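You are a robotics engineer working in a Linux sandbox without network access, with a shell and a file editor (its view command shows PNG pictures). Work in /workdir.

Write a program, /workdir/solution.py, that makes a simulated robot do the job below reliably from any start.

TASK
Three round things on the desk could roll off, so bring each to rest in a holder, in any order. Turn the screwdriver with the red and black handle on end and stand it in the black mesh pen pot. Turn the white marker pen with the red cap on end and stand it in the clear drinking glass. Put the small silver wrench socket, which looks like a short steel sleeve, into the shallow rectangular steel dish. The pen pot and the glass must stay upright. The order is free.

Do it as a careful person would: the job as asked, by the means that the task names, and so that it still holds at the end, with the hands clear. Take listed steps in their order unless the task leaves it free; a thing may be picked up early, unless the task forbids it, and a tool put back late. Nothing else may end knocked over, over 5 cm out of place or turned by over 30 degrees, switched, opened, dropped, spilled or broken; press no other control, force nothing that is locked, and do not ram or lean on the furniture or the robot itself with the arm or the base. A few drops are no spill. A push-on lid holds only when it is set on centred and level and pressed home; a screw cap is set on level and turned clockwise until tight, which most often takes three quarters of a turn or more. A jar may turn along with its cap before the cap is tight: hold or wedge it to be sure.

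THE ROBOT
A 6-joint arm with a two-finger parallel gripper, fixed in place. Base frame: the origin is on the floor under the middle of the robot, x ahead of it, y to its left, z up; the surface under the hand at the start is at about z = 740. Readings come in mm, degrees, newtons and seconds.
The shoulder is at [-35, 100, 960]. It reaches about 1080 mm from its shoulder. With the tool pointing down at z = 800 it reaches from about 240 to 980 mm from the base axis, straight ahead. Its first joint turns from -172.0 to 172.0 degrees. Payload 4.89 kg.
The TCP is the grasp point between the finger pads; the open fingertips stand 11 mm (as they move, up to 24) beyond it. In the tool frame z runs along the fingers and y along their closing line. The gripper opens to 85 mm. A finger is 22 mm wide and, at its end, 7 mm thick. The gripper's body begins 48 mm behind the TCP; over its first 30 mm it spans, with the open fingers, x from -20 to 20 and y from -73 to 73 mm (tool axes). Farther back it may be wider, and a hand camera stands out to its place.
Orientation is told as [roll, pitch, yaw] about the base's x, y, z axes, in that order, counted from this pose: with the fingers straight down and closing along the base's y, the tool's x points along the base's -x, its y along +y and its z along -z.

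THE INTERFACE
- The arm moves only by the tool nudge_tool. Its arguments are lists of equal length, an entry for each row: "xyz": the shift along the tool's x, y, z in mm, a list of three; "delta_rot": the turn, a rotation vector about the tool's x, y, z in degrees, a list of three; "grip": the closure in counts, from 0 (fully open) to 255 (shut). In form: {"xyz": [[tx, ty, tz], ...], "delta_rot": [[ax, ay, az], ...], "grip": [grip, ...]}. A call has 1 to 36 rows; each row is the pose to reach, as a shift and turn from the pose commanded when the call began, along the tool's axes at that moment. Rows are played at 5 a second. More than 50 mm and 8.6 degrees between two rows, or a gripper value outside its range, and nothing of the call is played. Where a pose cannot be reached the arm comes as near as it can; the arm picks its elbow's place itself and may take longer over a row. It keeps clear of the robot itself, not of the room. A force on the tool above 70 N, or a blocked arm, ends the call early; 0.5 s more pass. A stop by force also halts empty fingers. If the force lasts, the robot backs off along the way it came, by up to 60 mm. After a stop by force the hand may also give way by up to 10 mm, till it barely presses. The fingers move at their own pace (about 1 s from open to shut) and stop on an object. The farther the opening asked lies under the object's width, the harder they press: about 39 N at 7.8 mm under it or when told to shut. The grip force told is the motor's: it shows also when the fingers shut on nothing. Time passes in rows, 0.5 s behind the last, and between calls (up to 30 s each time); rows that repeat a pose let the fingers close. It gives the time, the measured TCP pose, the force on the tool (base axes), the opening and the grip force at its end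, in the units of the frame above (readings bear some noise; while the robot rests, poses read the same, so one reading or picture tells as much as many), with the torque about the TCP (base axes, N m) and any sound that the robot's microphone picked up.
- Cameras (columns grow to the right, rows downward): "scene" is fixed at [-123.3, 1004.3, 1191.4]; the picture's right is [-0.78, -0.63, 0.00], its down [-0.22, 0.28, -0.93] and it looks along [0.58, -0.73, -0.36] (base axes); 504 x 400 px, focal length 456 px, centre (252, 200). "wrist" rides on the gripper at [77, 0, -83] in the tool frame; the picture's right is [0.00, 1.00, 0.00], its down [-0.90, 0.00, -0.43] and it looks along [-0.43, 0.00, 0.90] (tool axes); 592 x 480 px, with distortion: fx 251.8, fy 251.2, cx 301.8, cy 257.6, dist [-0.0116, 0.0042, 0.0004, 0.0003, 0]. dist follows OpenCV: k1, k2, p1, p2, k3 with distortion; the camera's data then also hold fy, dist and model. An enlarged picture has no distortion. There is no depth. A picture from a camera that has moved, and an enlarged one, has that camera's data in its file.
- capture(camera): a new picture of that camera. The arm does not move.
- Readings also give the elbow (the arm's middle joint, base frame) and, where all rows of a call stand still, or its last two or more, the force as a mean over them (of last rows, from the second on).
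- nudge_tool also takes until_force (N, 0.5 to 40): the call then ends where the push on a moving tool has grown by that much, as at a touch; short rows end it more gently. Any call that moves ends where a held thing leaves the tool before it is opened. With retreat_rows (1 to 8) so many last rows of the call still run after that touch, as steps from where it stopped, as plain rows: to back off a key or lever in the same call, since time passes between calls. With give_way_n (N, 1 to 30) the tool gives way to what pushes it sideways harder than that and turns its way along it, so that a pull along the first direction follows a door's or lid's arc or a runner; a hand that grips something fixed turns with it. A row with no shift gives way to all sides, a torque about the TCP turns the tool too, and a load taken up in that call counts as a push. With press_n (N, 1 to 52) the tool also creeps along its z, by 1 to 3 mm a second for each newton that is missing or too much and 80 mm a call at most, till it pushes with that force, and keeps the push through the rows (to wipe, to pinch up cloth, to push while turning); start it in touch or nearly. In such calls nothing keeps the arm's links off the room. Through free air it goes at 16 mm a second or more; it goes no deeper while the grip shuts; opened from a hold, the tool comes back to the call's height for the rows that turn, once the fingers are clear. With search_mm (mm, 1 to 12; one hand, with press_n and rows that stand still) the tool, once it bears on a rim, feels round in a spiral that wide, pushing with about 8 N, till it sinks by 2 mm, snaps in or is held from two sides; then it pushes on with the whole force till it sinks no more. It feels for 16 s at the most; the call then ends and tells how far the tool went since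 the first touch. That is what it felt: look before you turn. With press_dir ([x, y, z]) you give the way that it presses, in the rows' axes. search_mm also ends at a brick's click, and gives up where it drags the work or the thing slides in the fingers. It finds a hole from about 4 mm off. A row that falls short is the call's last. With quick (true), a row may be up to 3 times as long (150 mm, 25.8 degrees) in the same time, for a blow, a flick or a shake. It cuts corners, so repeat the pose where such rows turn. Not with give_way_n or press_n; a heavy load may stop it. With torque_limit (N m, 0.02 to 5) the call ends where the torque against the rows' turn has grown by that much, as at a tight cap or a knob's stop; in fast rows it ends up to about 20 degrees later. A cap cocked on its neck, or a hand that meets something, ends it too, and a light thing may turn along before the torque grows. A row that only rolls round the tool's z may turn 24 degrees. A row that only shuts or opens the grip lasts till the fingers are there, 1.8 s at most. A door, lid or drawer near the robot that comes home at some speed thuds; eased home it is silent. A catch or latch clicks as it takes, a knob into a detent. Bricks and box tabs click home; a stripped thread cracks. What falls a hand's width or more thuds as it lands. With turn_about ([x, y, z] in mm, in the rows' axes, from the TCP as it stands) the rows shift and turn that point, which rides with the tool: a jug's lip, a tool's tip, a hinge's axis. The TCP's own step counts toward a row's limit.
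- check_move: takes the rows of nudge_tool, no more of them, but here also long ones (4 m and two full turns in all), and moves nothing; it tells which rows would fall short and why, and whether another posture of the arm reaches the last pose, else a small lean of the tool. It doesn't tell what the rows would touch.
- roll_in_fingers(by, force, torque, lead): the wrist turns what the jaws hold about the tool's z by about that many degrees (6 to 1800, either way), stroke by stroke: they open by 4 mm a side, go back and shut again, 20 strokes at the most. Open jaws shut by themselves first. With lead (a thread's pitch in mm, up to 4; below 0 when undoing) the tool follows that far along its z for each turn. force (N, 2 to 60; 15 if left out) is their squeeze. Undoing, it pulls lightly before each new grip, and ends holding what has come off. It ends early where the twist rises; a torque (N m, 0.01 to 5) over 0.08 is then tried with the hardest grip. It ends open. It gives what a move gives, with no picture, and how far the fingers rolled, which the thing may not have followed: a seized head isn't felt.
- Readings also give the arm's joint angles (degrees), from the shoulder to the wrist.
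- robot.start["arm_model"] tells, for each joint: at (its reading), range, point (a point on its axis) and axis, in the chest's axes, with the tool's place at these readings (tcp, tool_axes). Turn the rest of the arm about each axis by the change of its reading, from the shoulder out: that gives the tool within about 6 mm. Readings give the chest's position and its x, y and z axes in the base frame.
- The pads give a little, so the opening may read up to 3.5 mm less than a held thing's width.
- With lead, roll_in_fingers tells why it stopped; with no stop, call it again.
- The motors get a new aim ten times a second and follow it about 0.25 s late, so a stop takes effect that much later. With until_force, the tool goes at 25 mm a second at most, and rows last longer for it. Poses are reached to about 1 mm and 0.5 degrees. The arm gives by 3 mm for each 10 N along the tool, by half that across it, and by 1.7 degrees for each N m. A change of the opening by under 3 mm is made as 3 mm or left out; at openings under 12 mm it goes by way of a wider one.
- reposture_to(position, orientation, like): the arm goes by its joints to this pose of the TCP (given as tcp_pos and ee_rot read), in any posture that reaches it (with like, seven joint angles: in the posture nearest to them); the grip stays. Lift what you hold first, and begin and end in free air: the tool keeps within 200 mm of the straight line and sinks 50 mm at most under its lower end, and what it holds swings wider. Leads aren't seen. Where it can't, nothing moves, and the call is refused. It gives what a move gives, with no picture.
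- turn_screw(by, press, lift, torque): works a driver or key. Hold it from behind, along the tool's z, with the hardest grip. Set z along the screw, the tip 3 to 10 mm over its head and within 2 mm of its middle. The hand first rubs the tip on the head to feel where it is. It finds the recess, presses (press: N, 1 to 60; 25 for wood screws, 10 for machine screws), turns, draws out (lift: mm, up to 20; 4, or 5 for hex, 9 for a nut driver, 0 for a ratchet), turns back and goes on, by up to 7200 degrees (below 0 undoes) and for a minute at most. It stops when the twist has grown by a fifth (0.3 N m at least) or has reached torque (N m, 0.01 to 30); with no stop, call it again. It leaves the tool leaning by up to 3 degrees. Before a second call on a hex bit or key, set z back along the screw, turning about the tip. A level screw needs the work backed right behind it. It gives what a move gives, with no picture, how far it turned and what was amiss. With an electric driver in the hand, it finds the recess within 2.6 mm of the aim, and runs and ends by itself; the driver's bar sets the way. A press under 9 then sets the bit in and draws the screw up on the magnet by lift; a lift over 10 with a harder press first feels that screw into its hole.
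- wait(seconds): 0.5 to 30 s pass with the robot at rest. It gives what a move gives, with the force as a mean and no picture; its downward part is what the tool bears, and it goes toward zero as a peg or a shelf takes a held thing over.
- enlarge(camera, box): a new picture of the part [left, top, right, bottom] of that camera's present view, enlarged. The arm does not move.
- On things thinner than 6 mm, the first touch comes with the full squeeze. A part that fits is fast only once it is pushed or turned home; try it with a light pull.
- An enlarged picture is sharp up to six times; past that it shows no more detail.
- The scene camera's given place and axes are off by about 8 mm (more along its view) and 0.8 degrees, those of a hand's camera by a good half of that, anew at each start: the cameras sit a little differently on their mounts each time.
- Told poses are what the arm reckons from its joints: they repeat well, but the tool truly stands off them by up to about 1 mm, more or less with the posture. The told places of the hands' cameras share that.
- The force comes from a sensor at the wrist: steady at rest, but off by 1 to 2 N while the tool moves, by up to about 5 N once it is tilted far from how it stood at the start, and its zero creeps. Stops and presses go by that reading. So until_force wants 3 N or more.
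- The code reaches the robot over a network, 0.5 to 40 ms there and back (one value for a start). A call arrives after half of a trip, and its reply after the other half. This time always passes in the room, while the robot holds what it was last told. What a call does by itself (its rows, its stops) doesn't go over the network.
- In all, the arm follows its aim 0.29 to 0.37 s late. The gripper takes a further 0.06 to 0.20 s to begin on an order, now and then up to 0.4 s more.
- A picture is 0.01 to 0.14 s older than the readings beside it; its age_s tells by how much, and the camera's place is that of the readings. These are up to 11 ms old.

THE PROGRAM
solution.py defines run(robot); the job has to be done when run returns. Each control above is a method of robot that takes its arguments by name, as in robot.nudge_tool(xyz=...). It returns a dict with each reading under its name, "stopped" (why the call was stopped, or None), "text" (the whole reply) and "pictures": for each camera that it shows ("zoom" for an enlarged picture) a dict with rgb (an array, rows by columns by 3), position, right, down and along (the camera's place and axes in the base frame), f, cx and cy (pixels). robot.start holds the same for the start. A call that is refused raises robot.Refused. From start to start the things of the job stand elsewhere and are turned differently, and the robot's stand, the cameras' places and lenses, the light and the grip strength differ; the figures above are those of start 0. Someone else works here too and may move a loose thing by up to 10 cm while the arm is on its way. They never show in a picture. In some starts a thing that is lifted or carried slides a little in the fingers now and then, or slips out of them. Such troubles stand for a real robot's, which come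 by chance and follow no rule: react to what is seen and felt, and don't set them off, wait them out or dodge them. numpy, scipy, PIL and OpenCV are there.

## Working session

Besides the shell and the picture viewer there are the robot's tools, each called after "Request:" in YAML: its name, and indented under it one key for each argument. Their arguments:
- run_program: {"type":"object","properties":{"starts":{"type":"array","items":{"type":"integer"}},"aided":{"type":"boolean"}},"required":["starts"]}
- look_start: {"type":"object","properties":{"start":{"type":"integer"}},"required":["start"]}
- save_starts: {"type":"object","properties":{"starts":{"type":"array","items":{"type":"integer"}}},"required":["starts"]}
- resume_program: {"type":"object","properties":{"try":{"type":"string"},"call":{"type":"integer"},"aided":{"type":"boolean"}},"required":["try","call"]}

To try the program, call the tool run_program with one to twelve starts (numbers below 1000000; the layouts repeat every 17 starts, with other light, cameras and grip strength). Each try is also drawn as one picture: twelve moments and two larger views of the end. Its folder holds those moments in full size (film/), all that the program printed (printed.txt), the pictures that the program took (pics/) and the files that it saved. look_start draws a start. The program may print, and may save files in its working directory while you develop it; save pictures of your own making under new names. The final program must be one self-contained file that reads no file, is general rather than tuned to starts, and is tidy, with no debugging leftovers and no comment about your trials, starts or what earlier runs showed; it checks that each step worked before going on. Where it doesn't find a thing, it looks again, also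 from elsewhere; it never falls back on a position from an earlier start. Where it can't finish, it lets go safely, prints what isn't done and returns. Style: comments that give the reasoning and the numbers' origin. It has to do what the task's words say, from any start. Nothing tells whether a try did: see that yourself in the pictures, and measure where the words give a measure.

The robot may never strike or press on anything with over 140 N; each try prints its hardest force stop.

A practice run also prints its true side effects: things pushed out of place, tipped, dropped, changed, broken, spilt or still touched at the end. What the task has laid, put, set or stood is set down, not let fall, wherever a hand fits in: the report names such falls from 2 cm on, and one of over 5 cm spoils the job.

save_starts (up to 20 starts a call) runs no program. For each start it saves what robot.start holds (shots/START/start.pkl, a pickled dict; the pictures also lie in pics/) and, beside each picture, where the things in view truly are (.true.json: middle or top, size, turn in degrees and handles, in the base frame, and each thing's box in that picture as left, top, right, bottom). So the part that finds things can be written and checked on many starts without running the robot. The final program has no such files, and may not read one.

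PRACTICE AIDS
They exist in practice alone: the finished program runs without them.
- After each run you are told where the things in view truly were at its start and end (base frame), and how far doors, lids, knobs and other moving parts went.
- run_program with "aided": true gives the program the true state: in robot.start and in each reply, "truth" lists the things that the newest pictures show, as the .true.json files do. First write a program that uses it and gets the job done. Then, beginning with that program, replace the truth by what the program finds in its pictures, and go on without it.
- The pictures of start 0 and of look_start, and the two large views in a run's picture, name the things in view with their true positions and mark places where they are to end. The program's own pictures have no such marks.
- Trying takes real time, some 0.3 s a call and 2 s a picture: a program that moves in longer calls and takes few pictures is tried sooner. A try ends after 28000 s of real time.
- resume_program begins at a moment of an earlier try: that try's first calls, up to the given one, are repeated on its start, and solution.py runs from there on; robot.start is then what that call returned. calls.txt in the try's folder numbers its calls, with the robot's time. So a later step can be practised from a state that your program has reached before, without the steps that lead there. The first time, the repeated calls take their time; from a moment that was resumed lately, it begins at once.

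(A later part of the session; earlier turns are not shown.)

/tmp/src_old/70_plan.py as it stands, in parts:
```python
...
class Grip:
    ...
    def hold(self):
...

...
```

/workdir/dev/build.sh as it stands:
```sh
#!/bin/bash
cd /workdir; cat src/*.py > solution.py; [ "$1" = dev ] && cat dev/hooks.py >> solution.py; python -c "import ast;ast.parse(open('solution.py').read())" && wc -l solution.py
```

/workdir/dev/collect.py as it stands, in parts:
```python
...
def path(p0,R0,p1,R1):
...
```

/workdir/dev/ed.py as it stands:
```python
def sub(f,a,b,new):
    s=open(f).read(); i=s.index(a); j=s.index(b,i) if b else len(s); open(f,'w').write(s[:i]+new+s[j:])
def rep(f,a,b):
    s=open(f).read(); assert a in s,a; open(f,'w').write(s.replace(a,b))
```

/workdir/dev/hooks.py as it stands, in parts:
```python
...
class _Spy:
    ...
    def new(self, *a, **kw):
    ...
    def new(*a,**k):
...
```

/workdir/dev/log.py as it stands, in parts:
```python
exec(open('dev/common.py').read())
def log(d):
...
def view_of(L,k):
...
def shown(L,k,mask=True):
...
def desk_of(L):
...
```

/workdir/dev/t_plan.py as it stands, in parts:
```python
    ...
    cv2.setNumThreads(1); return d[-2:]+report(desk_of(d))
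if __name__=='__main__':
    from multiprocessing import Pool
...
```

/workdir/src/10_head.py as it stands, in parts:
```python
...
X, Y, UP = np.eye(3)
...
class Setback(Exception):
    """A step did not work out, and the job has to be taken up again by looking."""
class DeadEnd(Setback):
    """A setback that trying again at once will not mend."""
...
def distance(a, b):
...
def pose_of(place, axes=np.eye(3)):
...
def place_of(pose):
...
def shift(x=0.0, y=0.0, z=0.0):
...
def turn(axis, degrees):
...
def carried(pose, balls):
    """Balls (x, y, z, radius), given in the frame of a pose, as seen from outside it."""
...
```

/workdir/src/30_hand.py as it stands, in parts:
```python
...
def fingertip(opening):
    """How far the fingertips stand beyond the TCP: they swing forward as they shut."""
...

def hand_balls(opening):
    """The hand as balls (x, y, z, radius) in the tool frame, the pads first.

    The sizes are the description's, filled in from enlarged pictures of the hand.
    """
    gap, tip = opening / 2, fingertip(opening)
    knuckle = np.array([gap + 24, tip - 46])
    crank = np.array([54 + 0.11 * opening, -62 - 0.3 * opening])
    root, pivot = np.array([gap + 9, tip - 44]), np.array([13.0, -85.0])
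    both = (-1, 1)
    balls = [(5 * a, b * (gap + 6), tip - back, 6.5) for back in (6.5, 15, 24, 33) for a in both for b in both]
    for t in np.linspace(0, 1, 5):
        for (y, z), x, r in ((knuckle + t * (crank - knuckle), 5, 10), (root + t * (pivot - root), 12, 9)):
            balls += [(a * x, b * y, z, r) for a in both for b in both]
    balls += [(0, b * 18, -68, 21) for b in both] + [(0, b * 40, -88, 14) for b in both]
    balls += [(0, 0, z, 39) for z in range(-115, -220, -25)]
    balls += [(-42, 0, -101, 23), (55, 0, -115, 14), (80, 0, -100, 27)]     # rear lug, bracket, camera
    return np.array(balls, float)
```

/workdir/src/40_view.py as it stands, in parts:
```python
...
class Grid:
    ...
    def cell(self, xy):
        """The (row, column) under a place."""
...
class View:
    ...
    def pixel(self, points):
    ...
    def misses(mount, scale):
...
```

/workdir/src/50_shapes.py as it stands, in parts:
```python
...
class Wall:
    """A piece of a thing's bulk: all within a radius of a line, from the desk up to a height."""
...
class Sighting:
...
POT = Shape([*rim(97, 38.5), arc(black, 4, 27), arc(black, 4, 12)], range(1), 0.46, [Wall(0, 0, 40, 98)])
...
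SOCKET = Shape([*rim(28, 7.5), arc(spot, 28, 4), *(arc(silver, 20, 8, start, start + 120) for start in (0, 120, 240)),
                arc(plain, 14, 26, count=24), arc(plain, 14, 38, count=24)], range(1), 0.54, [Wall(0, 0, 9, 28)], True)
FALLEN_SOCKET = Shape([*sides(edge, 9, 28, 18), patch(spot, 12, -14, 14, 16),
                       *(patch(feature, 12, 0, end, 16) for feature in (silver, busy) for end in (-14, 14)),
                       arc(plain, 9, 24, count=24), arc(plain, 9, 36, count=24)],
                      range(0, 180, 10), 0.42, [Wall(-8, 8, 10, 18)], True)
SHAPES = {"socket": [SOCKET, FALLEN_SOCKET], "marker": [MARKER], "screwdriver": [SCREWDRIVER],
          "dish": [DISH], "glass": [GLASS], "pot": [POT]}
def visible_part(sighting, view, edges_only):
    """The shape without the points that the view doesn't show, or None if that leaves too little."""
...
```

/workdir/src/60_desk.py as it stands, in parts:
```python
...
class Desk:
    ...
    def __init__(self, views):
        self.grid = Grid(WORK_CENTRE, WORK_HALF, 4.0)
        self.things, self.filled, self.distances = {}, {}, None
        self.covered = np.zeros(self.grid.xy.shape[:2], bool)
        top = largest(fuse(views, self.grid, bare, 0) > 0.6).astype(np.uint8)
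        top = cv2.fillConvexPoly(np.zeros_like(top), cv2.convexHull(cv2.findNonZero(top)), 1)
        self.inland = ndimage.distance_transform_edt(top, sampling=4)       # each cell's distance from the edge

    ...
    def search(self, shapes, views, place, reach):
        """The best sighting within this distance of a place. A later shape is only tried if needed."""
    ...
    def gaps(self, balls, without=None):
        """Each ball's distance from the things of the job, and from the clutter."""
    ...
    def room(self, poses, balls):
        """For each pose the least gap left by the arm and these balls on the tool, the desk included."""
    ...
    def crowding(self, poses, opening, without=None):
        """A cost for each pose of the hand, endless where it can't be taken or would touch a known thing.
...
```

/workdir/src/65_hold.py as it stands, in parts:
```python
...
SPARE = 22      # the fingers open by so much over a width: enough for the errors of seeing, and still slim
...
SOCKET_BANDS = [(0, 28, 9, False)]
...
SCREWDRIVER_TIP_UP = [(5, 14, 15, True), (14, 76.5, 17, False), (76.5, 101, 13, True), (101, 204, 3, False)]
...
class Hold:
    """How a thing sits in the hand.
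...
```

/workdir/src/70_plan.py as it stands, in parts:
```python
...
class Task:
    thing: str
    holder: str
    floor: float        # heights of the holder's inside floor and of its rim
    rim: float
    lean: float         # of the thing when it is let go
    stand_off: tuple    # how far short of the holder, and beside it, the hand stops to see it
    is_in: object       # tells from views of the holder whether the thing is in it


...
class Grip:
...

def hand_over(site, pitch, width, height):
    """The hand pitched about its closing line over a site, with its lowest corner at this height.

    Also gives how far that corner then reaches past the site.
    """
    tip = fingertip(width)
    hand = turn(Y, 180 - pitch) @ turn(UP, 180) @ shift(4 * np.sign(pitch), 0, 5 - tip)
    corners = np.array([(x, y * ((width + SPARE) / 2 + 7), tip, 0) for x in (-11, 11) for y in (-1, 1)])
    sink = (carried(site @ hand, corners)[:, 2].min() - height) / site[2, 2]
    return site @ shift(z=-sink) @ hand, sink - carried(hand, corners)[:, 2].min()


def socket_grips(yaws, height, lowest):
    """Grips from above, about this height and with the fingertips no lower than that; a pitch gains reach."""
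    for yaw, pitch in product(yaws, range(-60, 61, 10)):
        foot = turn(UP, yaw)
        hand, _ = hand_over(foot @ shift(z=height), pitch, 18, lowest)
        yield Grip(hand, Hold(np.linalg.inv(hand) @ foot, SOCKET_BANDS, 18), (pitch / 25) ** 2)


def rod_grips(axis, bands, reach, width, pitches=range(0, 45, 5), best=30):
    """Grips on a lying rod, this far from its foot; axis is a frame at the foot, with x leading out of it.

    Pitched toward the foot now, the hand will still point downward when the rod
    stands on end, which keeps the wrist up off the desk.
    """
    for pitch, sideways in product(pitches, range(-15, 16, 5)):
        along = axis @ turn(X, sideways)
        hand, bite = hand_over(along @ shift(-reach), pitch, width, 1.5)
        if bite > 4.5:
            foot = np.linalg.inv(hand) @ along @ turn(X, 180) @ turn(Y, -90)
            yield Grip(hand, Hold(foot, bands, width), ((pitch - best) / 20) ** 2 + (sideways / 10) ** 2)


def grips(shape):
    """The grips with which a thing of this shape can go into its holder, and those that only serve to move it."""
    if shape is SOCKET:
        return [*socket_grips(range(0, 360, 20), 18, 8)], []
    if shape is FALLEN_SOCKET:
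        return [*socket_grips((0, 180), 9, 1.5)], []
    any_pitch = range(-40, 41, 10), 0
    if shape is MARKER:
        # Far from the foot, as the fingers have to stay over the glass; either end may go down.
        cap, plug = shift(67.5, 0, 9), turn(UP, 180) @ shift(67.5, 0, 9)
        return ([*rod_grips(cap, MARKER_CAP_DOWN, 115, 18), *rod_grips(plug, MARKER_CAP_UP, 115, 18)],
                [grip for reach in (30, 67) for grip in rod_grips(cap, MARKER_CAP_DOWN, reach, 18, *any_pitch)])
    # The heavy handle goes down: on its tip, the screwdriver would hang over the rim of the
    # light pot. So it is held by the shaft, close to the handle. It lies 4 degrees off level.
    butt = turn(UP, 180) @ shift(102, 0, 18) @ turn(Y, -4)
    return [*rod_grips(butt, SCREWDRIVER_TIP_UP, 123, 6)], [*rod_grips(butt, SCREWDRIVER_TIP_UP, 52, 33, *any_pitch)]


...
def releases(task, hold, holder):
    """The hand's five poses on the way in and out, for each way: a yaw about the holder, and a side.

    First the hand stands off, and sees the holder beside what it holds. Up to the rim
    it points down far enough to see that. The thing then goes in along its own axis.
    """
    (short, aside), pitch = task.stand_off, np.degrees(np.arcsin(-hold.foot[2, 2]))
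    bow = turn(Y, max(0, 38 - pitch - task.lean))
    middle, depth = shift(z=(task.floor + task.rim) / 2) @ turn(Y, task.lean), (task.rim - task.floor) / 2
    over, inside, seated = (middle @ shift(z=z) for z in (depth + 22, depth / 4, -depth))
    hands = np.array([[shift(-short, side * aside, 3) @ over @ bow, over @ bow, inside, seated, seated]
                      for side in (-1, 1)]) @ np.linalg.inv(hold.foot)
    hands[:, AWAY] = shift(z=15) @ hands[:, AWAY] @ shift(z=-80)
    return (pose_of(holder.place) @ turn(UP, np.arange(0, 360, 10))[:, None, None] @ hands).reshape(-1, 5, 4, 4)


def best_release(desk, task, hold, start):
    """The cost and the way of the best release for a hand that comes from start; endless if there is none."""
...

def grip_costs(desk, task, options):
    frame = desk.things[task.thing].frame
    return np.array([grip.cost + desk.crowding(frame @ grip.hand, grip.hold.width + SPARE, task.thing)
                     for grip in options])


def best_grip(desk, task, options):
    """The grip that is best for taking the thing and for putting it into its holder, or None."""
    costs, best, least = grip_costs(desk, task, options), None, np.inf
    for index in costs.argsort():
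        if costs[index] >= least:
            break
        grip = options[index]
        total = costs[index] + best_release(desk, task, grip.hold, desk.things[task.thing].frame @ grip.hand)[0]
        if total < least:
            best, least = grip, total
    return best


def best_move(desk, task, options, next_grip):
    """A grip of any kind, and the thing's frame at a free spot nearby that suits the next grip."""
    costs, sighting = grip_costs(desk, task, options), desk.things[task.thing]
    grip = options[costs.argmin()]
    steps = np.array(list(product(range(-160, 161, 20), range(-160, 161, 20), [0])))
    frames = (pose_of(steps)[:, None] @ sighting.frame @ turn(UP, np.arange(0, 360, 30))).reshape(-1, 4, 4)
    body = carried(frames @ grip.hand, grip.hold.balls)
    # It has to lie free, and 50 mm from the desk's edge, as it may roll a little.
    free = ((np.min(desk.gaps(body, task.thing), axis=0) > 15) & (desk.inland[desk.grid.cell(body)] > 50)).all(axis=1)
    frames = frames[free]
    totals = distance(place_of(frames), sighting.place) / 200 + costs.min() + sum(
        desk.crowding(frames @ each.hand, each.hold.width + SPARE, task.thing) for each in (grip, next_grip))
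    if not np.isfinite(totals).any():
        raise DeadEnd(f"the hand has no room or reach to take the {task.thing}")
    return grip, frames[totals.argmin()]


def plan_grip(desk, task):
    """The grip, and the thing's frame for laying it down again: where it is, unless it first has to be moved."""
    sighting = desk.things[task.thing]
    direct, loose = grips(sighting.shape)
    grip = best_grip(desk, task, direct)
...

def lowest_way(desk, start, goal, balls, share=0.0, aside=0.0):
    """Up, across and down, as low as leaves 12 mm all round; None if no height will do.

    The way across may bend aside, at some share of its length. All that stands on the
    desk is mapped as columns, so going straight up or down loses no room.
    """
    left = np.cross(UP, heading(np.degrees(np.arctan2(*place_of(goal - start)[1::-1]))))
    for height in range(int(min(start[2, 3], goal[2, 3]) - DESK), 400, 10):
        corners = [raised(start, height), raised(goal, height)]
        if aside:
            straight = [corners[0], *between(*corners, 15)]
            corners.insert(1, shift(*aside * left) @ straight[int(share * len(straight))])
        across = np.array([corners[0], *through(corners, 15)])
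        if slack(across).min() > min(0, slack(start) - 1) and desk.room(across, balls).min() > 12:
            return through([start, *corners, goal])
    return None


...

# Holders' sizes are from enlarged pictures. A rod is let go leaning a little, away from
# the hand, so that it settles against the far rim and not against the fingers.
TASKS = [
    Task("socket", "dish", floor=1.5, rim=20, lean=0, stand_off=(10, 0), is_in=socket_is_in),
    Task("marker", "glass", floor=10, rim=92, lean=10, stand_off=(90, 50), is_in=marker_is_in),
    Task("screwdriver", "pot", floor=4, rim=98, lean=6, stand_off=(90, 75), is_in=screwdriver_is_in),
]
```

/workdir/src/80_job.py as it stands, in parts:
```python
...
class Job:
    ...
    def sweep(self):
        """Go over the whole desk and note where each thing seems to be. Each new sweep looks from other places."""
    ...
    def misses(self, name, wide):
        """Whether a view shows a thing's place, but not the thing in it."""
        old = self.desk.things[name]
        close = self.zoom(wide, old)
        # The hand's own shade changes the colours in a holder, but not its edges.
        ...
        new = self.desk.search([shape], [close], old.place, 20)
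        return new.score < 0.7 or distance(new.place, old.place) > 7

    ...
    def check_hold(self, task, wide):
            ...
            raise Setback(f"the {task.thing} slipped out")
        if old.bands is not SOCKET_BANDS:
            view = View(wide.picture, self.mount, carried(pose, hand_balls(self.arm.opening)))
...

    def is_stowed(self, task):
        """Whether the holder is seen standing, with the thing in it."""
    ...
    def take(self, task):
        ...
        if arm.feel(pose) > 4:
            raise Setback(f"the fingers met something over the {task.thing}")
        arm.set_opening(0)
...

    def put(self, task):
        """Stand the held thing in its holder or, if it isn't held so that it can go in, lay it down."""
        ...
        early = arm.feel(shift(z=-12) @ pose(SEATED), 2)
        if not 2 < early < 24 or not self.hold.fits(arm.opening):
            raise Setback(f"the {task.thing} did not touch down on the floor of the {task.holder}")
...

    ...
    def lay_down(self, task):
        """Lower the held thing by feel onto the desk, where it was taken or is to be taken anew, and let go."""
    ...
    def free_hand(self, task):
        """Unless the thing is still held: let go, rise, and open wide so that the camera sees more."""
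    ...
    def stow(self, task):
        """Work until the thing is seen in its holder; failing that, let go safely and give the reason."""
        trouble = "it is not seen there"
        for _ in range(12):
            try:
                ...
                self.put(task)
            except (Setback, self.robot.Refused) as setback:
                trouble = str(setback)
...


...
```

View /workdir/dev/out.png

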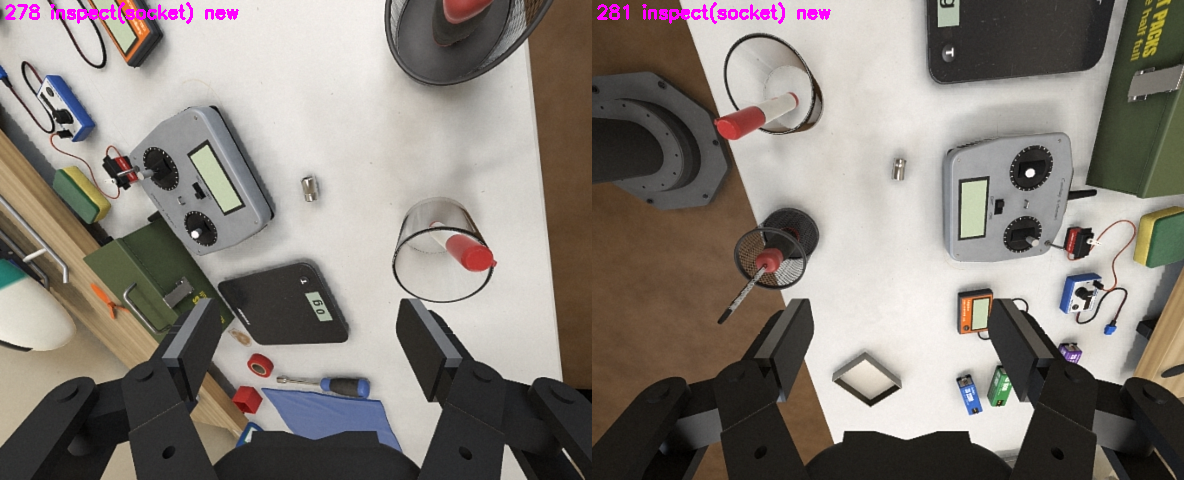

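```bash
cd /workdir && cat > dev/f3.py <<'E'
exec(open('dev/log.py').read())
ims=[]
for d in ('runs/018_start110','runs/019_start121'):
    L=log(d)
    for k in range(128,150):
        e=L[k]
        if e['call']=='enlarge' and e['stack'][1]=='misses(pot)':
            p,y,_=e['things']['pot']; old=Sighting(POT,p,y,1); v=view_of(L,k); sh=visible_part(old,v,True)
            s=sh and search([sh],[v],p,20)
            print(d,e['n'],e['stack'][3:5],sh and [len(q.points) for q in sh.parts],s and (round(s.score,2),np.round(s.place-p,1)))
            if e['n']==140:
                im=shown(L,k); 
                for c,S in (((0,255,0),old),((255,0,0),s)):
                    for q in sh.parts:
                        for u in v.pixel(S.place+np.c_[q.points.real,q.points.imag,np.full(len(q.points),q.height)]): cv2.circle(im,tuple(int(x) for x in u),3,c,-1)
                ims.append(cv2.resize(im,(500,420)))
cv2.imwrite('dev/out.png',np.hstack(ims)[...,::-1])
E
python dev/f3.py
```

```text
runs/018_start110 130 ['watch(pot)', 'take(pot)'] None None
runs/018_start110 137 ['check_holder', 'put'] [16, 13, 14] (np.float64(0.97), array([0.7, 0.7, 0. ]))
runs/018_start110 140 ['watch(pot)', 'put'] [14, 6, 8] (np.float64(0.93), array([ 7.8, -3.7,  0. ]))
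runs/018_start110 144 ['check_holder', 'put'] [16, 13, 14] (np.float64(0.93), array([-0.3,  0.7,  0. ]))
runs/019_start121 137 ['check_holder', 'put'] [11, 16, 14] (np.float64(1.27), array([3.7, 0.9, 0. ]))
runs/019_start121 140 ['watch(pot)', 'put'] [6, 8, 5] (np.float64(1.01), array([1.9, 6.8, 0. ]))
runs/019_start121 144 ['check_holder', 'put'] [11, 16, 14] (np.float64(1.25), array([3.8, 1. , 0. ]))
```

View /workdir/dev/out.png

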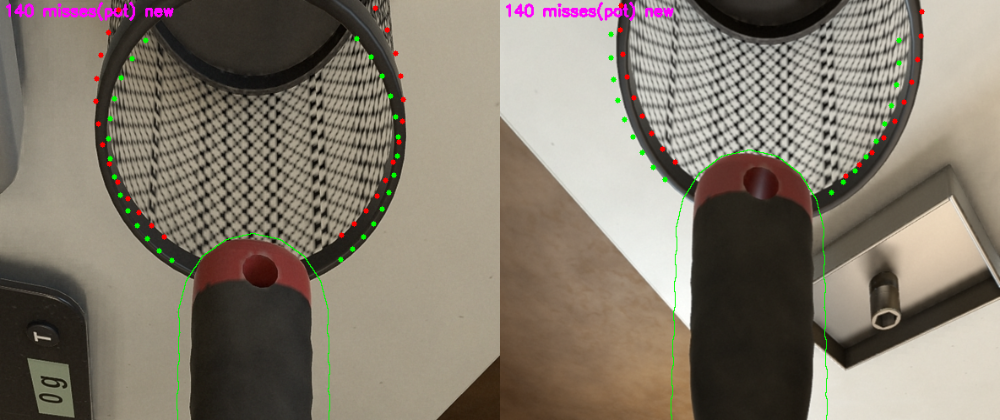

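```bash
cd /workdir && python - <<'E'
import sys,re; sys.path.insert(0,'dev')
from ed import *
f='src/70_plan.py'
sub(f,'def socket_grips','def rod_grips','''def socket_grips(yaws, height, lowest, width=18, tilts=(0,)):
    """Grips from above, about this height and with the fingertips no lower than that.

    A pitch, and a sideways tilt where the shape allows one, gain reach and room.
    """
    for yaw, pitch, sideways in product(yaws, range(-60, 61, 10), tilts):
        foot = turn(UP, yaw)
        hand, bite = hand_over(foot @ shift(z=height) @ turn(X, sideways), pitch, width, lowest)
        if bite > LEAST_BITE:
            cost = (pitch / 25) ** 2 + (sideways / 10) ** 2
            yield Grip(hand, Hold(np.linalg.inv(hand) @ foot, SOCKET_BANDS, width), cost)


''')
rep(f,'if bite > 4.5:','if bite > LEAST_BITE:')
rep(f,'''def hand_over(''','''LEAST_BITE = 4.5        # the pads have to reach past a round thing's axis by their rounded corners


def hand_over(''')
rep(f,'''        return [*socket_grips((0, 180), 9, 1.5)], []
''','''        # By its sides, or by its ends: it may have rolled up against something.
        return [*socket_grips((0, 180), 9, 1.5, tilts=(-12, 0, 12)), *socket_grips((90, 270), 9, 1.5, 28)], []
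''')
rep(f,'''    stand_off: tuple ''','''    play: float         # how far it may slide in the fingers without that being seen
    stand_off: tuple ''')
rep(f,'(depth + 22, depth / 4, -depth))','(depth + 22, depth / 4 + task.play, -depth))')
sub(f,'# Holders\' sizes are',None,'''# Holders' sizes are from enlarged pictures. A rod is let go leaning a little, away from
# the hand, so that it settles against the far rim and not against the fingers. The socket
# has no marks that would show a slide, and the pads cover 20 mm of it.
TASKS = [
    Task("socket", "dish", floor=1.5, rim=20, lean=0, play=20, stand_off=(10, 0), is_in=socket_is_in),
    Task("marker", "glass", floor=10, rim=92, lean=10, play=0, stand_off=(90, 50), is_in=marker_is_in),
    Task("screwdriver", "pot", floor=4, rim=98, lean=6, play=0, stand_off=(90, 75), is_in=screwdriver_is_in),
]


''')
f='src/80_job.py'
rep(f,'distance(new.place, old.place) > 7','distance(new.place, old.place) > 9')
rep(f,'if old.bands is not SOCKET_BANDS:','if not task.play:')
rep(f,'if not 2 < early < 24 or','if not 2 < early < 24 + task.play or')
E
tail -c 300 src/70_plan.py | cat -A | tail -4 | cut -c1-60; python - <<'E'
exec(open('/workdir/dev/log.py').read().replace("'dev/common.py'","'/workdir/dev/common.py'"))
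print(len(grips(SOCKET)[0]),len(grips(FALLEN_SOCKET)[0]))
for w,t,h,lo in ((18,0,18,8),(18,0,9,1.5),(18,12,9,1.5),(28,0,9,1.5)):
    print(w,t,[round(float(hand_over(shift(z=h)@turn(X,t),p,w,lo)[1]),1) for p in range(0,61,10)])
E
python dev/f2.py | sed -n 2,8p
```

```text
    Task("screwdriver", "pot", floor=4, rim=98, lean=6, play
]$
$
$
234 52
18 0 [10.0, 10.0, 10.0, 10.0, 10.0, 10.0, 10.0]
18 0 [7.5, 7.5, 7.5, 7.5, 7.5, 7.5, 7.5]
18 12 [1.9, 1.9, 1.9, 1.9, 1.9, 1.9, 1.9]
28 0 [7.5, 7.5, 7.5, 7.5, 7.5, 7.5, 7.5]
[inf inf inf inf inf inf inf inf inf inf inf inf inf inf inf inf inf inf
 inf inf inf inf inf inf inf inf inf inf inf inf inf inf inf 0.8 0.7 1.8
 inf inf inf inf inf inf inf inf inf inf inf inf inf inf inf inf]
[7, 16, 25, 35, 45, 55, 59, 55, 45, 36, 27, 18, 11, 11, 18, 27, 36, 45, 55, 59, 55, 45, 35, 25, 16, 7, 41, 41, 43, 48, 54, 63, 59, 48, 33, 10, -14, -14, -14, -14, -14, -14, -5, -5, -4, -4, -4, -4, -4, -4, -5, -5]
-7.78125 70 72 [ 584.08981988  398.05404749 1007.21875      62.        ] (np.float64(1.1911205867877672), np.int64(18))
-7.78125 70 72 [ 584.08981988  398.05404749 1007.21875      62.        ] (np.float64(1.1418212739630778), np.int64(54))
```

```bash
cd /workdir && python - <<'E'
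import sys,re; sys.path.insert(0,'dev')
from ed import *
f='src/70_plan.py'
sub(f,'def socket_grips','def rod_grips','''def socket_grips(yaws, height, lowest, width=18):
    """Grips from above, about this height and with the fingertips no lower than that; a pitch gains reach."""
    for yaw, pitch in product(yaws, range(-60, 61, 10)):
        foot = turn(UP, yaw)
        hand, _ = hand_over(foot @ shift(z=height), pitch, width, lowest)
        yield Grip(hand, Hold(np.linalg.inv(hand) @ foot, SOCKET_BANDS, width), (pitch / 25) ** 2)


''')
rep(f,'''LEAST_BITE = 4.5        # the pads have to reach past a round thing's axis by their rounded corners


''','')
rep(f,'if bite > LEAST_BITE:','if bite > 4.5:      # past the rod\'s axis, by more than the pads\' rounded corners')
rep(f,'9, 1.5, tilts=(-12, 0, 12))','9, 1.5)')
f='src/80_job.py'
sub(f,'        trouble = "it is not seen there"','            except (Setback','''        trouble, puts = "it is not seen there", 0
        for _ in range(14):
            try:
                self.free_hand(task)
                if self.desk is None:
                    self.sweep()
                if self.hold and puts >= 4:
                    # What keeps going wrong may be the hold itself, so the thing is taken anew.
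                    self.lay_down(task)
                    continue
                if not self.hold:
                    if self.is_stowed(task):
                        return None
                    self.take(task)
                    puts = 0
                puts += 1
                self.put(task)
''')
E
dev/build.sh dev; grep -n "" runs/019_start120/calls.txt | sed -n '281,284p' | cut -c1-150
```

```text
1454 solution.py
281:281 403.3 s capture
282:282 403.3 s enlarge
283:283 406.6 s nudge_tool
284:284 406.6 s capture
```

Request:
run_program:
  starts: [120]
  aided: false

```text
start 120: the program ran to its end; ended at 1039 s after 679 calls; force stops 0; side effects: none; picture: runs/020_start120/film.png
truly, at the start (base frame, mm): cross screwdriver middle [902.0, 250.0, 755.0], turned -49.0 degrees; pen pot middle [569.0, 333.0, 789.0], turned 21.0 degrees; marker pen middle [419.0, 628.0, 749.0], turned 64.0 degrees; tumbler middle [482.0, 491.0, 786.0], turned 48.0 degrees; socket middle [651.0, 488.0, 754.0], turned -116.0 degrees; steel parts dish middle [857.0, 143.0, 750.0], turned -12.0 degrees
truly, at the end (base frame, mm): cross screwdriver middle [789.0, 434.0, 755.0], turned 47.0 degrees; pen pot middle [569.0, 333.0, 789.0], turned 21.0 degrees; marker pen middle [483.0, 479.0, 811.0], turned -78.0 degrees; tumbler middle [482.0, 491.0, 786.0], turned 48.0 degrees; socket middle [858.0, 140.0, 757.0], turned 150.0 degrees; steel parts dish middle [857.0, 143.0, 750.0], turned -12.0 degrees; elevator stick middle [836.0, 554.0, 810.0], turned to 0.0 degrees (shut 0.0, open 26.0); aileron gimbal middle [836.0, 554.0, 777.0], turned to -0.0 degrees (shut 0.0, open 26.0); radio transmitter middle [803.0, 587.0, 768.0],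 turned -44.0 degrees; cell checker middle [912.0, 403.0, 749.0], turned -45.0 degrees; checker step key middle [919.0, 371.0, 759.0], slid to -0.0 (shut 0.0, open 2.0); throttle stick middle [758.0, 608.0, 806.0], turned to -26.0 degrees (shut -26.0, open 26.0); rudder gimbal middle [768.0, 618.0, 777.0], turned to -0.0 degrees (shut 0.0, open 26.0); checker lead middle [989.0, 424.0, 743.0]; servo middle [944.0, 612.0, 759.0], turned -45.0 degrees; servo horn middle [944.0, 622.0, 781.0], turned to 22.0 degrees (shut -70.0, open 70.0)
truly, parts that move: checker step key slides from 0 (shut) to 2 (open) mm: -0 at the start, -0 to -0 on the way, -0 at the end; elevator stick turns from 0 (shut) to 26 (open) degrees: 0 at the start, 0 to 0 on the way, 0 at the end; throttle stick turns from -26 (shut) to 26 (open) degrees: -26 at the start, -26 to -26 on the way, -26 at the end; aileron gimbal turns from 0 (shut) to 26 (open) degrees: 0 at the start, 0 to 0 on the way, -0 at the end; rudder gimbal turns from 0 (shut) to 26 (open) degrees: 0 at the start, 0 to 0 on the way, -0 at the end; kitchen scale tare button slides from 0 (shut) to 2 (open) mm: -0 at the start, -0 to -0 on the way, -0 at the end; transmitter power switch slides from 0 (shut) to 10 (open) mm: 0 at the start, 0 to 0 on the way, 0 at the end; motor hold switch turns from -18 (shut) to 18 (open) degrees: 18 at the start, 18 to 18 on the way, 18 at the end
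Not done: the screwdriver is not in the pot (the fingers met something over the screwdriver).
```

Request:
resume_program:
  try: "runs/019_start120"
  call: 294
  aided: false

```text
start 120: the program ran to its end; ended at 1749 s after 705 calls; force stops 0; side effects: none; picture: runs/021_start120/film.png
truly, at the start (base frame, mm): cross screwdriver middle [902.0, 250.0, 755.0], turned -49.0 degrees; pen pot middle [569.0, 333.0, 789.0], turned 21.0 degrees; marker pen middle [419.0, 628.0, 749.0], turned 64.0 degrees; tumbler middle [482.0, 491.0, 786.0], turned 48.0 degrees; socket middle [651.0, 488.0, 754.0], turned -116.0 degrees; steel parts dish middle [857.0, 143.0, 750.0], turned -12.0 degrees
truly, at the end (base frame, mm): cross screwdriver middle [595.0, 348.0, 831.0], turned 30.0 degrees; pen pot middle [570.0, 335.0, 789.0], turned 19.0 degrees; marker pen middle [483.0, 468.0, 818.0], turned -83.0 degrees; tumbler middle [482.0, 491.0, 786.0], turned 48.0 degrees; socket middle [858.0, 142.0, 751.0], turned 180.0 degrees; steel parts dish middle [857.0, 143.0, 750.0], turned -12.0 degrees; checker step key middle [919.0, 371.0, 759.0], slid to -0.0 (shut 0.0, open 2.0); checker plug middle [1050.0, 406.0, 745.0], turned -140.0 degrees; three-cell battery pack middle [1077.0, 235.0, 754.0], turned -31.0 degrees; four-cell battery pack middle [1118.0, 297.0, 754.0], turned -54.0 degrees; checker lead middle [989.0, 424.0, 743.0]; cell checker middle [912.0, 403.0, 749.0], turned -45.0 degrees; three-cell battery pack middle [1153.0, 360.0, 754.0], turned -41.0 degrees; tester mode key middle [1057.0, 531.0, 762.0], slid to -0.0 (shut 0.0, open 2.0); two-cell battery pack middle [1188.0, 424.0, 754.0], turned -53.0 degrees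; servo tester middle [1050.0, 555.0, 751.0], turned -45.0 degrees
truly, parts that move: checker step key slides from 0 (shut) to 2 (open) mm: -0 at the start, -0 to -0 on the way, -0 at the end; elevator stick turns from 0 (shut) to 26 (open) degrees: 0 at the start, 0 to 0 on the way, 0 at the end; throttle stick turns from -26 (shut) to 26 (open) degrees: -26 at the start, -26 to -26 on the way, -26 at the end; aileron gimbal turns from 0 (shut) to 26 (open) degrees: 0 at the start, 0 to 0 on the way, 0 at the end; rudder gimbal turns from 0 (shut) to 26 (open) degrees: 0 at the start, 0 to 0 on the way, 0 at the end; steel box latch turns from 0 (shut) to 110 (open) degrees: -0 at the start, -0 to -0 on the way, -0 at the end; steel box lid turns from 0 (shut) to 100 (open) degrees: -0 at the start, -0 to -0 on the way, -0 at the end; servo horn turns from -70 (shut) to 70 (open) degrees: 22 at the start, 22 to 22 on the way, 22 at the end
Not done: the marker is not in the glass (the marker was not found).
Not done: the screwdriver is not in the pot (the screwdriver was not found).
```

```bash
cd /workdir; dev/odd.sh runs/020_start120 | cut -c1-1500; cat > dev/f4.py <<'E'
exec(open('dev/log.py').read())
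L=log('runs/020_start120')
last=None
for e in L[100:230]:
    r=e['reading']
    t=e['things'].get('screwdriver')
    if 'tcp_pos' in r and e['call']=='nudge_tool' and not any('inspect' in s for s in e['stack']): print(e['n'],e['task'][:3],e['stack'][1:3],np.round(r['tcp_pos']),np.round(r['ee_rot']),np.round(r['wrist_force']),round(r['grip_width'],1),t and (np.round(t[0][:2]),round(t[1])),(r.get('stopped') or '')[15:40])
E
python dev/f4.py | head -44
```

```text
== 020_start120: [34] take !the socket was not where it had been; [103] check_hold !the marker slid in the fingers; [103] put !the marker slid in the fingers; [144] SLIP; [171] take !the fingers met something over the scr; [190] take !the fingers met something over the scr; [209] take !the fingers met something over the scr; [228] take !the fingers met something over the scr; [247] take !the fingers met something over the scr; [266] take !the fingers met something over the scr; [285] take !the fingers met something over the scr; [304] take !the fingers met something over the scr; [323] take !the fingers met something over the scr; [342] take !the fingers met something over the scr; [361] take !the fingers met something over the scr; [380] take !the fingers met something over the scr; [399] take !the fingers met something over the scr; [401] stow the fingers met something over the scr; [430] take !the fingers met something over the scr; [449] take !the fingers met something over the scr; [468] take !the fingers met something over the scr; [487] take !the fingers met something over the scr; [506] take !the fingers met something over the scr; [525] take !the fingers met something over the scr; [544] take !the fingers met something over the scr; [563] take !the fingers met something over the scr; [582] take !the fingers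 met something over the scr; [601] take !the fingers met something over the scr; [620] take !the fingers met something over the scr; [639] take !the fingers met so
101 mar ['follow', 'go'] [441. 672. 782.] [ 0. 25. 63.] [-0. -0. -0.] 20.1 (array([886., 255.]), 316) 
102 mar ['follow', 'travel'] [506. 572. 977.] [ -0. -52. -70.] [0. 0. 0.] 20.1 (array([886., 255.]), 316) 
105 mar ['follow', 'travel'] [502. 578. 976.] [  0. -51. -70.] [ 1. -1.  0.] 20.1 (array([886., 255.]), 316) 
108 mar ['follow', 'go'] [488. 475. 972.] [  0. -51. -70.] [ 1. -0.  0.] 20.1 (array([886., 255.]), 316) 
111 mar ['feel', 'new'] [483. 484. 922.] [ -0. -50. -70.] [ 1. -0.  1.] 20.1 (array([886., 255.]), 316) 
114 mar ['feel', 'new'] [482. 491. 875.] [  0. -51. -70.] [ 1. -1.  2.] 20.1 (array([886., 255.]), 316) 27: the force on the tool
115 mar ['set_opening', 'let_go'] [482. 491. 875.] [  0. -51. -70.] [ 1. -0.  1.] 42.2 (array([886., 255.]), 316) 
116 mar ['follow', 'go'] [460. 551. 936.] [ -1. -51. -69.] [ 1. -0.  1.] 42.2 (array([886., 255.]), 316) 
117 mar ['follow', 'go'] [460. 551. 936.] [ -1. -51. -70.] [ 1. -0.  1.] 42.2 (array([886., 255.]), 316) 
118 mar ['set_opening', 'free_hand'] [460. 551. 936.] [ -1. -51. -70.] [ 1. -0.  1.] 85.3 (array([886., 255.]), 316) 
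137 scr ['follow', 'travel'] [912. 226. 810.] [  6.  24. -48.] [-0.  0. -1.] 85.3 (array([901., 248.]), 310) 
140 scr ['set_opening', 'take(pot)'] [912. 226. 810.] [  6.  24. -48.] [-1.  0. -1.] 27.2 (array([901., 248.]), 310) 
141 scr ['feel', 'new'] [915. 228. 769.] [  6.  24. -48.] [-0.  0. -0.] 27.2 (array([901., 248.]), 310) 
142 scr ['set_opening', 'take(pot)'] [915. 228. 769.] [  6.  24. -48.] [-1.  0.  0.] 6.1 (array([901., 248.]), 310) 
143 scr ['follow', 'go'] [916. 228. 785.] [  5.  24. -48.] [-1.  0. -2.] 6.1 None 
144 scr ['follow', 'travel'] [757. 348. 931.] [ 36. -26.  69.] [-1.  1. -1.] 0.0 None 22: the held thing left t
146 scr ['set_opening', 'let_go'] [757. 347. 931.] [ 36. -26.  69.] [-1.  2. -1.] 22.1 None 
147 scr ['follow', 'go'] [757. 347. 931.] [ 36. -26.  69.] [-1.  1. -1.] 22.1 None 
148 scr ['set_opening', 'free_hand'] [757. 347. 931.] [ 36. -26.  69.] [-1.  1. -1.] 85.3 None 
167 scr ['follow', 'travel'] [801. 447. 810.] [ 5.  9. 48.] [-0.  0.  0.] 85.3 (array([788., 433.]), 48) 
170 scr ['set_opening', 'take(pot)'] [801. 447. 810.] [ 5.  9. 48.] [-0. -0.  0.] 27.5 (array([788., 433.]), 48) 
171 scr ['feel', 'new'] [801. 446. 810.] [ 5.  9. 48.] [ 0. -0.  1.] 27.5 (array([788., 433.]), 48) 2: the force on the tool 
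172 scr ['follow', 'go'] [801. 446. 810.] [ 5.  9. 48.] [-0. -0.  1.] 27.5 (array([788., 433.]), 48) 
173 scr ['set_opening', 'free_hand'] [801. 447. 810.] [ 5.  9. 48.] [0. 0. 0.] 85.3 (array([788., 433.]), 48) 
186 scr ['follow', 'travel'] [803. 447. 810.] [ 5.  9. 49.] [-0. -0. -0.] 85.3 (array([788., 433.]), 48) 
189 scr ['set_opening', 'take(pot)'] [803. 447. 811.] [ 5.  9. 48.] [-0.  0.  0.] 27.2 (array([788., 433.]), 48) 
190 scr ['feel', 'new'] [803. 447. 810.] [ 5.  9. 48.] [-0.  0.  1.] 27.2 (array([788., 433.]), 48) 3: the force on the tool 
191 scr ['follow', 'go'] [803. 447. 810.] [ 5.  9. 48.] [-0. -0.  1.] 27.2 (array([788., 433.]), 48) 
192 scr ['set_opening', 'free_hand'] [803. 447. 810.] [ 5.  9. 48.] [-0. -0.  0.] 84.7 (array([788., 433.]), 48) 
205 scr ['follow', 'travel'] [801. 447. 810.] [ 5.  9. 50.] [-0. -0.  0.] 84.7 (array([788., 433.]), 50) 
208 scr ['set_opening', 'take(pot)'] [801. 447. 811.] [ 5.  9. 50.] [-1.  1.  2.] 27.2 (array([788., 433.]), 50) 
209 scr ['feel', 'new'] [801. 447. 811.] [ 5.  9. 50.] [-0. -0.  1.] 27.2 (array([788., 433.]), 50) 3: the force on the tool 
210 scr ['follow', 'go'] [801. 447. 811.] [ 5.  9. 50.] [-0. -0.  0.] 27.2 (array([788., 433.]), 50) 
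211 scr ['set_opening', 'free_hand'] [801. 447. 811.] [ 5.  9. 50.] [-0. -0. -0.] 84.7 (array([788., 433.]), 50) 
224 scr ['follow', 'travel'] [802. 448. 810.] [ 5.  9. 50.] [0. 0. 1.] 84.7 (array([787., 434.]), 50) 
227 scr ['set_opening', 'take(pot)'] [802. 448. 810.] [ 5.  9. 50.] [-0.  0.  1.] 27.9 (array([787., 434.]), 50) 
228 scr ['feel', 'new'] [802. 448. 810.] [ 5.  9. 50.] [-1.  0.  1.] 27.9 (array([787., 434.]), 50) 3: the force on the tool 
229 scr ['follow', 'go'] [802. 448. 810.] [ 5.  9. 50.] [-1.  0.  0.] 27.9 (array([787., 434.]), 50) 
230 scr ['set_opening', 'free_hand'] [802. 448. 810.] [ 5.  9. 50.] [-1.  0.  0.] 85.3 (array([787., 434.]), 50) 
```

View /workdir/runs/020_start120/film.png

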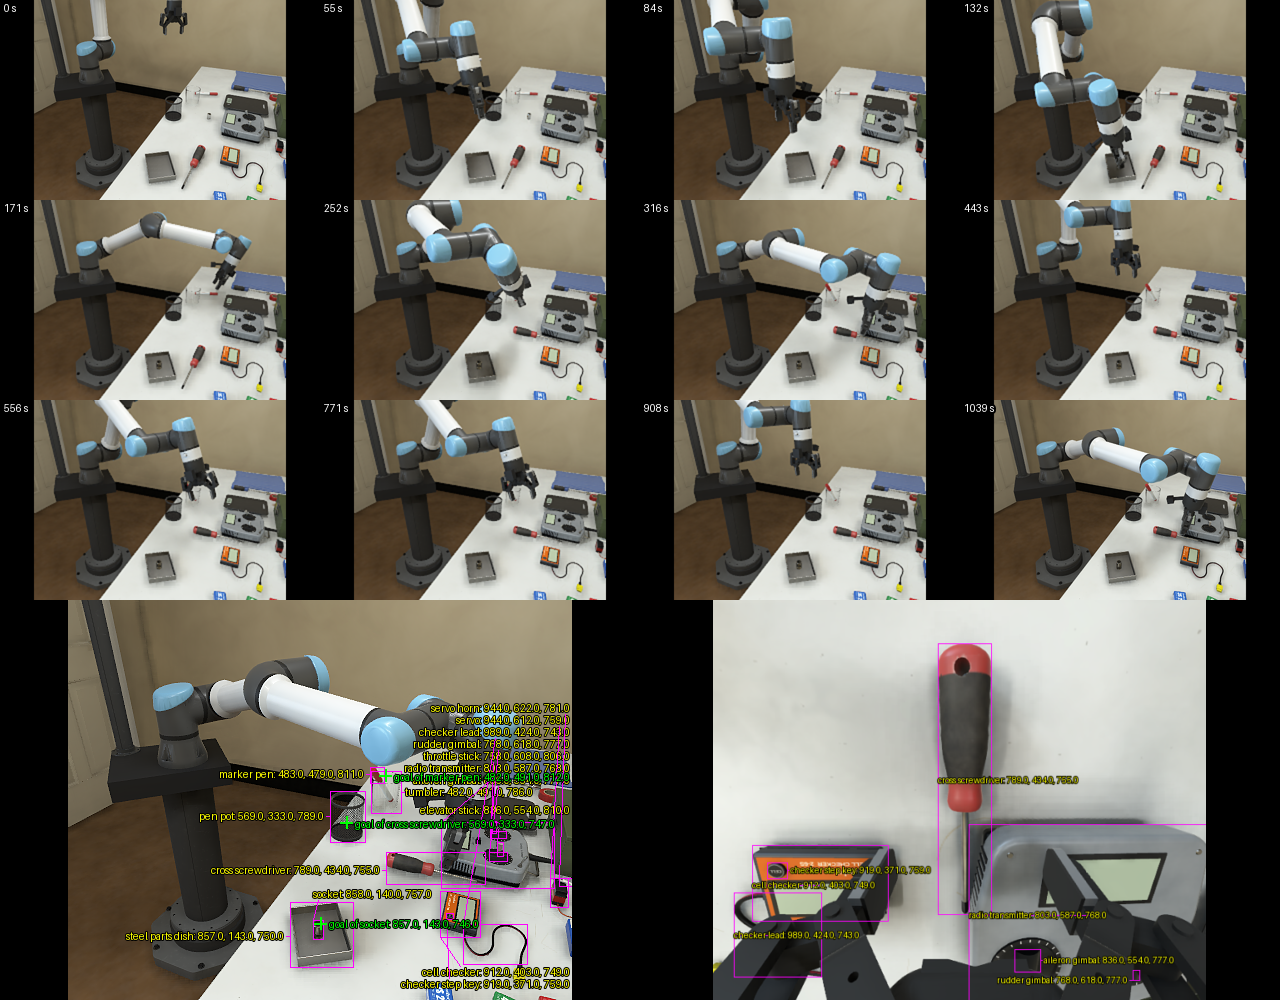

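```bash
cd /workdir && python - <<'E'
import sys,re; sys.path.insert(0,'dev')
from ed import *
f='src/70_plan.py'
sub(f,'def grip_costs','def lowest_way','''def grip_costs(desk, task, options):
    """A cost for each grip; it is high where the fingers have met something before."""
    costs = []
    for grip in options:
        pose, opening = desk.things[task.thing].frame @ grip.hand, grip.hold.width + SPARE
        again = sum(np.exp(-(distance(finger_places(pose, opening), bump) / 12) ** 2).sum() for bump in desk.bumps)
        costs.append(grip.cost + desk.crowding(pose, opening, task.thing) + 4 * again)
    return np.array(costs)


def best_grip(desk, task, options):
    """The grip that is best for taking the thing and for putting it into its holder, after its cost."""
    costs, best, least = grip_costs(desk, task, options), None, np.inf
    for index in costs.argsort():
        if costs[index] >= least:
            break
        grip = options[index]
        total = costs[index] + best_release(desk, task, grip.hold, desk.things[task.thing].frame @ grip.hand)[0]
        if total < least:
            best, least = grip, total
    return least, best


def best_move(desk, task, options, next_grip):
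    """A cost, a grip of any kind, and the thing's frame at a free spot nearby that suits the next grip."""
    costs, sighting = grip_costs(desk, task, options), desk.things[task.thing]
    grip = options[costs.argmin()]
    steps = np.array(list(product(range(-160, 161, 20), range(-160, 161, 20), [0])))
    frames = (pose_of(steps)[:, None] @ sighting.frame @ turn(UP, np.arange(0, 360, 30))).reshape(-1, 4, 4)
    body = carried(frames @ grip.hand, grip.hold.balls)
    # It has to lie free, and 50 mm from the desk's edge, as it may roll a little.
    free = (np.min(desk.gaps(body, task.thing), axis=0) > 15) & (desk.inland[desk.grid.cell(body)] > 50)
    frames = frames[free.all(axis=1)]
    if not len(frames):
        return np.inf, None, None
    totals = distance(place_of(frames), sighting.place) / 200 + costs.min() + sum(
        desk.crowding(frames @ each.hand, each.hold.width + SPARE, task.thing) for each in (grip, next_grip))
    return totals.min(), grip, frames[totals.argmin()]


DETOUR = 5      # the cost of handling a thing twice: about that of one finger inside the mapped clutter


def plan_grip(desk, task):
    """The grip, and the thing's frame for laying it down again: where it is, unless it is better moved first."""
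    sighting = desk.things[task.thing]
    direct, loose = grips(sighting.shape)
    (cost, grip), rest = best_grip(desk, task, direct), sighting.frame
    for next_grip in sorted(direct, key=lambda each: each.cost) * bool(cost > DETOUR):
        release = best_release(desk, task, next_grip.hold, sighting.frame @ next_grip.hand)[0]
        if release < np.inf:
            move, *plan = best_move(desk, task, direct + loose, next_grip)
            if move + release + DETOUR < cost:
                grip, rest = plan
            break
    if grip is None:
        raise DeadEnd(f"the hand has no room or reach at the {task.thing} or the {task.holder}")
    return grip, rest


''')
rep(f,'for reach in (30, 67) for grip','for reach in (20, 45, 67, 90) for grip')
rep(f,'''    return [*rod_grips(butt, SCREWDRIVER_TIP_UP, 123, 6)], [*rod_grips(butt, SCREWDRIVER_TIP_UP, 52, 33, *any_pitch)]
''','''    return ([*rod_grips(butt, SCREWDRIVER_TIP_UP, 123, 6)],
            [grip for reach in (30, 52) for grip in rod_grips(butt, SCREWDRIVER_TIP_UP, reach, 33, *any_pitch)])
''')
rep('src/30_hand.py','def hand_balls','''def finger_places(pose, opening):
    """Where the two fingertips are in plan."""
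    return carried(pose, np.array([(0, b * (opening / 2 + 4), fingertip(opening), 0) for b in (-1, 1)]))[:, :2]


def hand_balls''')
rep('src/60_desk.py','''        self.things, self.filled, self.distances = {}, {}, None
''','''        self.things, self.filled, self.distances = {}, {}, None
        self.bumps = []     # places where a finger may have met something on its way down
''')
rep('src/80_job.py','''            raise Setback(f"the fingers met something''','''            desk.bumps.extend(finger_places(pose, arm.opening))
            raise Setback(f"the fingers met something''')
E
cat > dev/p1.py <<'E'
exec(open('dev/log.py').read())
from multiprocessing import Pool
def state(L,desk,k):
    e=L[k]; desk.things={n:Sighting(SHAPES[n][0],p,y,s) for n,(p,y,s) in e['things'].items()}
    t=[t for t in TASKS if t.thing==e['task']][0]
    desk.filled={u.holder:[w] for u,w in zip(TASKS[:TASKS.index(t)],(Wall(0,0,10,35),Wall(0,0,52,150)))}
    for u in TASKS[:TASKS.index(t)]: desk.things.pop(u.thing,None)
    return t
def one(d):
    cv2.setNumThreads(1); L=log(d); desk=desk_of(L); out=[]
    for k,e in enumerate(L[:260]):
        if e['call']=='capture' and e['stack'][1].startswith('take'):
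            t=state(L,desk,k); c,g=best_grip(desk,t,grips(desk.things[t.thing].shape)[0])
            moved=''
            if c>DETOUR:
                try: g,rest=plan_grip(desk,t); moved='M' if distance(place_of(rest),desk.things[t.thing].place)>1 or not np.allclose(rest,desk.things[t.thing].frame) else 'd'
                except DeadEnd: moved='X'
            out.append((t.thing,round(float(c),1),moved,d[5:],k))
    return out
if __name__=='__main__':
    R=sum(Pool(2).map(one,sorted(glob.glob('runs/01[6789]_*'))+['runs/020_start120']),[])
    for n in ('socket','marker','screwdriver'):
        c=sorted([r for r in R if r[0]==n],key=lambda r:r[1]); print(n,len(c),'median',c[len(c)//2][1],[r[1:] for r in c if r[1]>3.5])
E
time python dev/p1.py
```

```text
socket 61 median 1.2 [(4.1, '', '016_start43', 141), (4.1, '', '016_start43', 157), (4.9, '', '016_start48', 54), (5.2, 'd', '016_start43', 53)]
marker 57 median 1.7 []
screwdriver 55 median 2.1 [(3.9, '', '017_start34', 117), (3.9, '', '019_start119', 111), (4.1, '', '018_start109', 114), (4.2, '', '017_start41', 108), (4.2, '', '017_start58', 105), (4.2, '', '018_start103', 120), (4.2, '', '019_start120', 211), (4.2, '', '020_start120', 137), (4.3, '', '017_start35', 137), (9.0, 'M', '020_start120', 167), (9.0, 'M', '020_start120', 186), (9.0, 'M', '020_start120', 205), (9.1, 'M', '020_start120', 224), (9.1, 'M', '020_start120', 243), (inf, 'M', '016_start47', 160)]
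real	2m8.300s
user	3m44.348s
sys	0m6.738s
```

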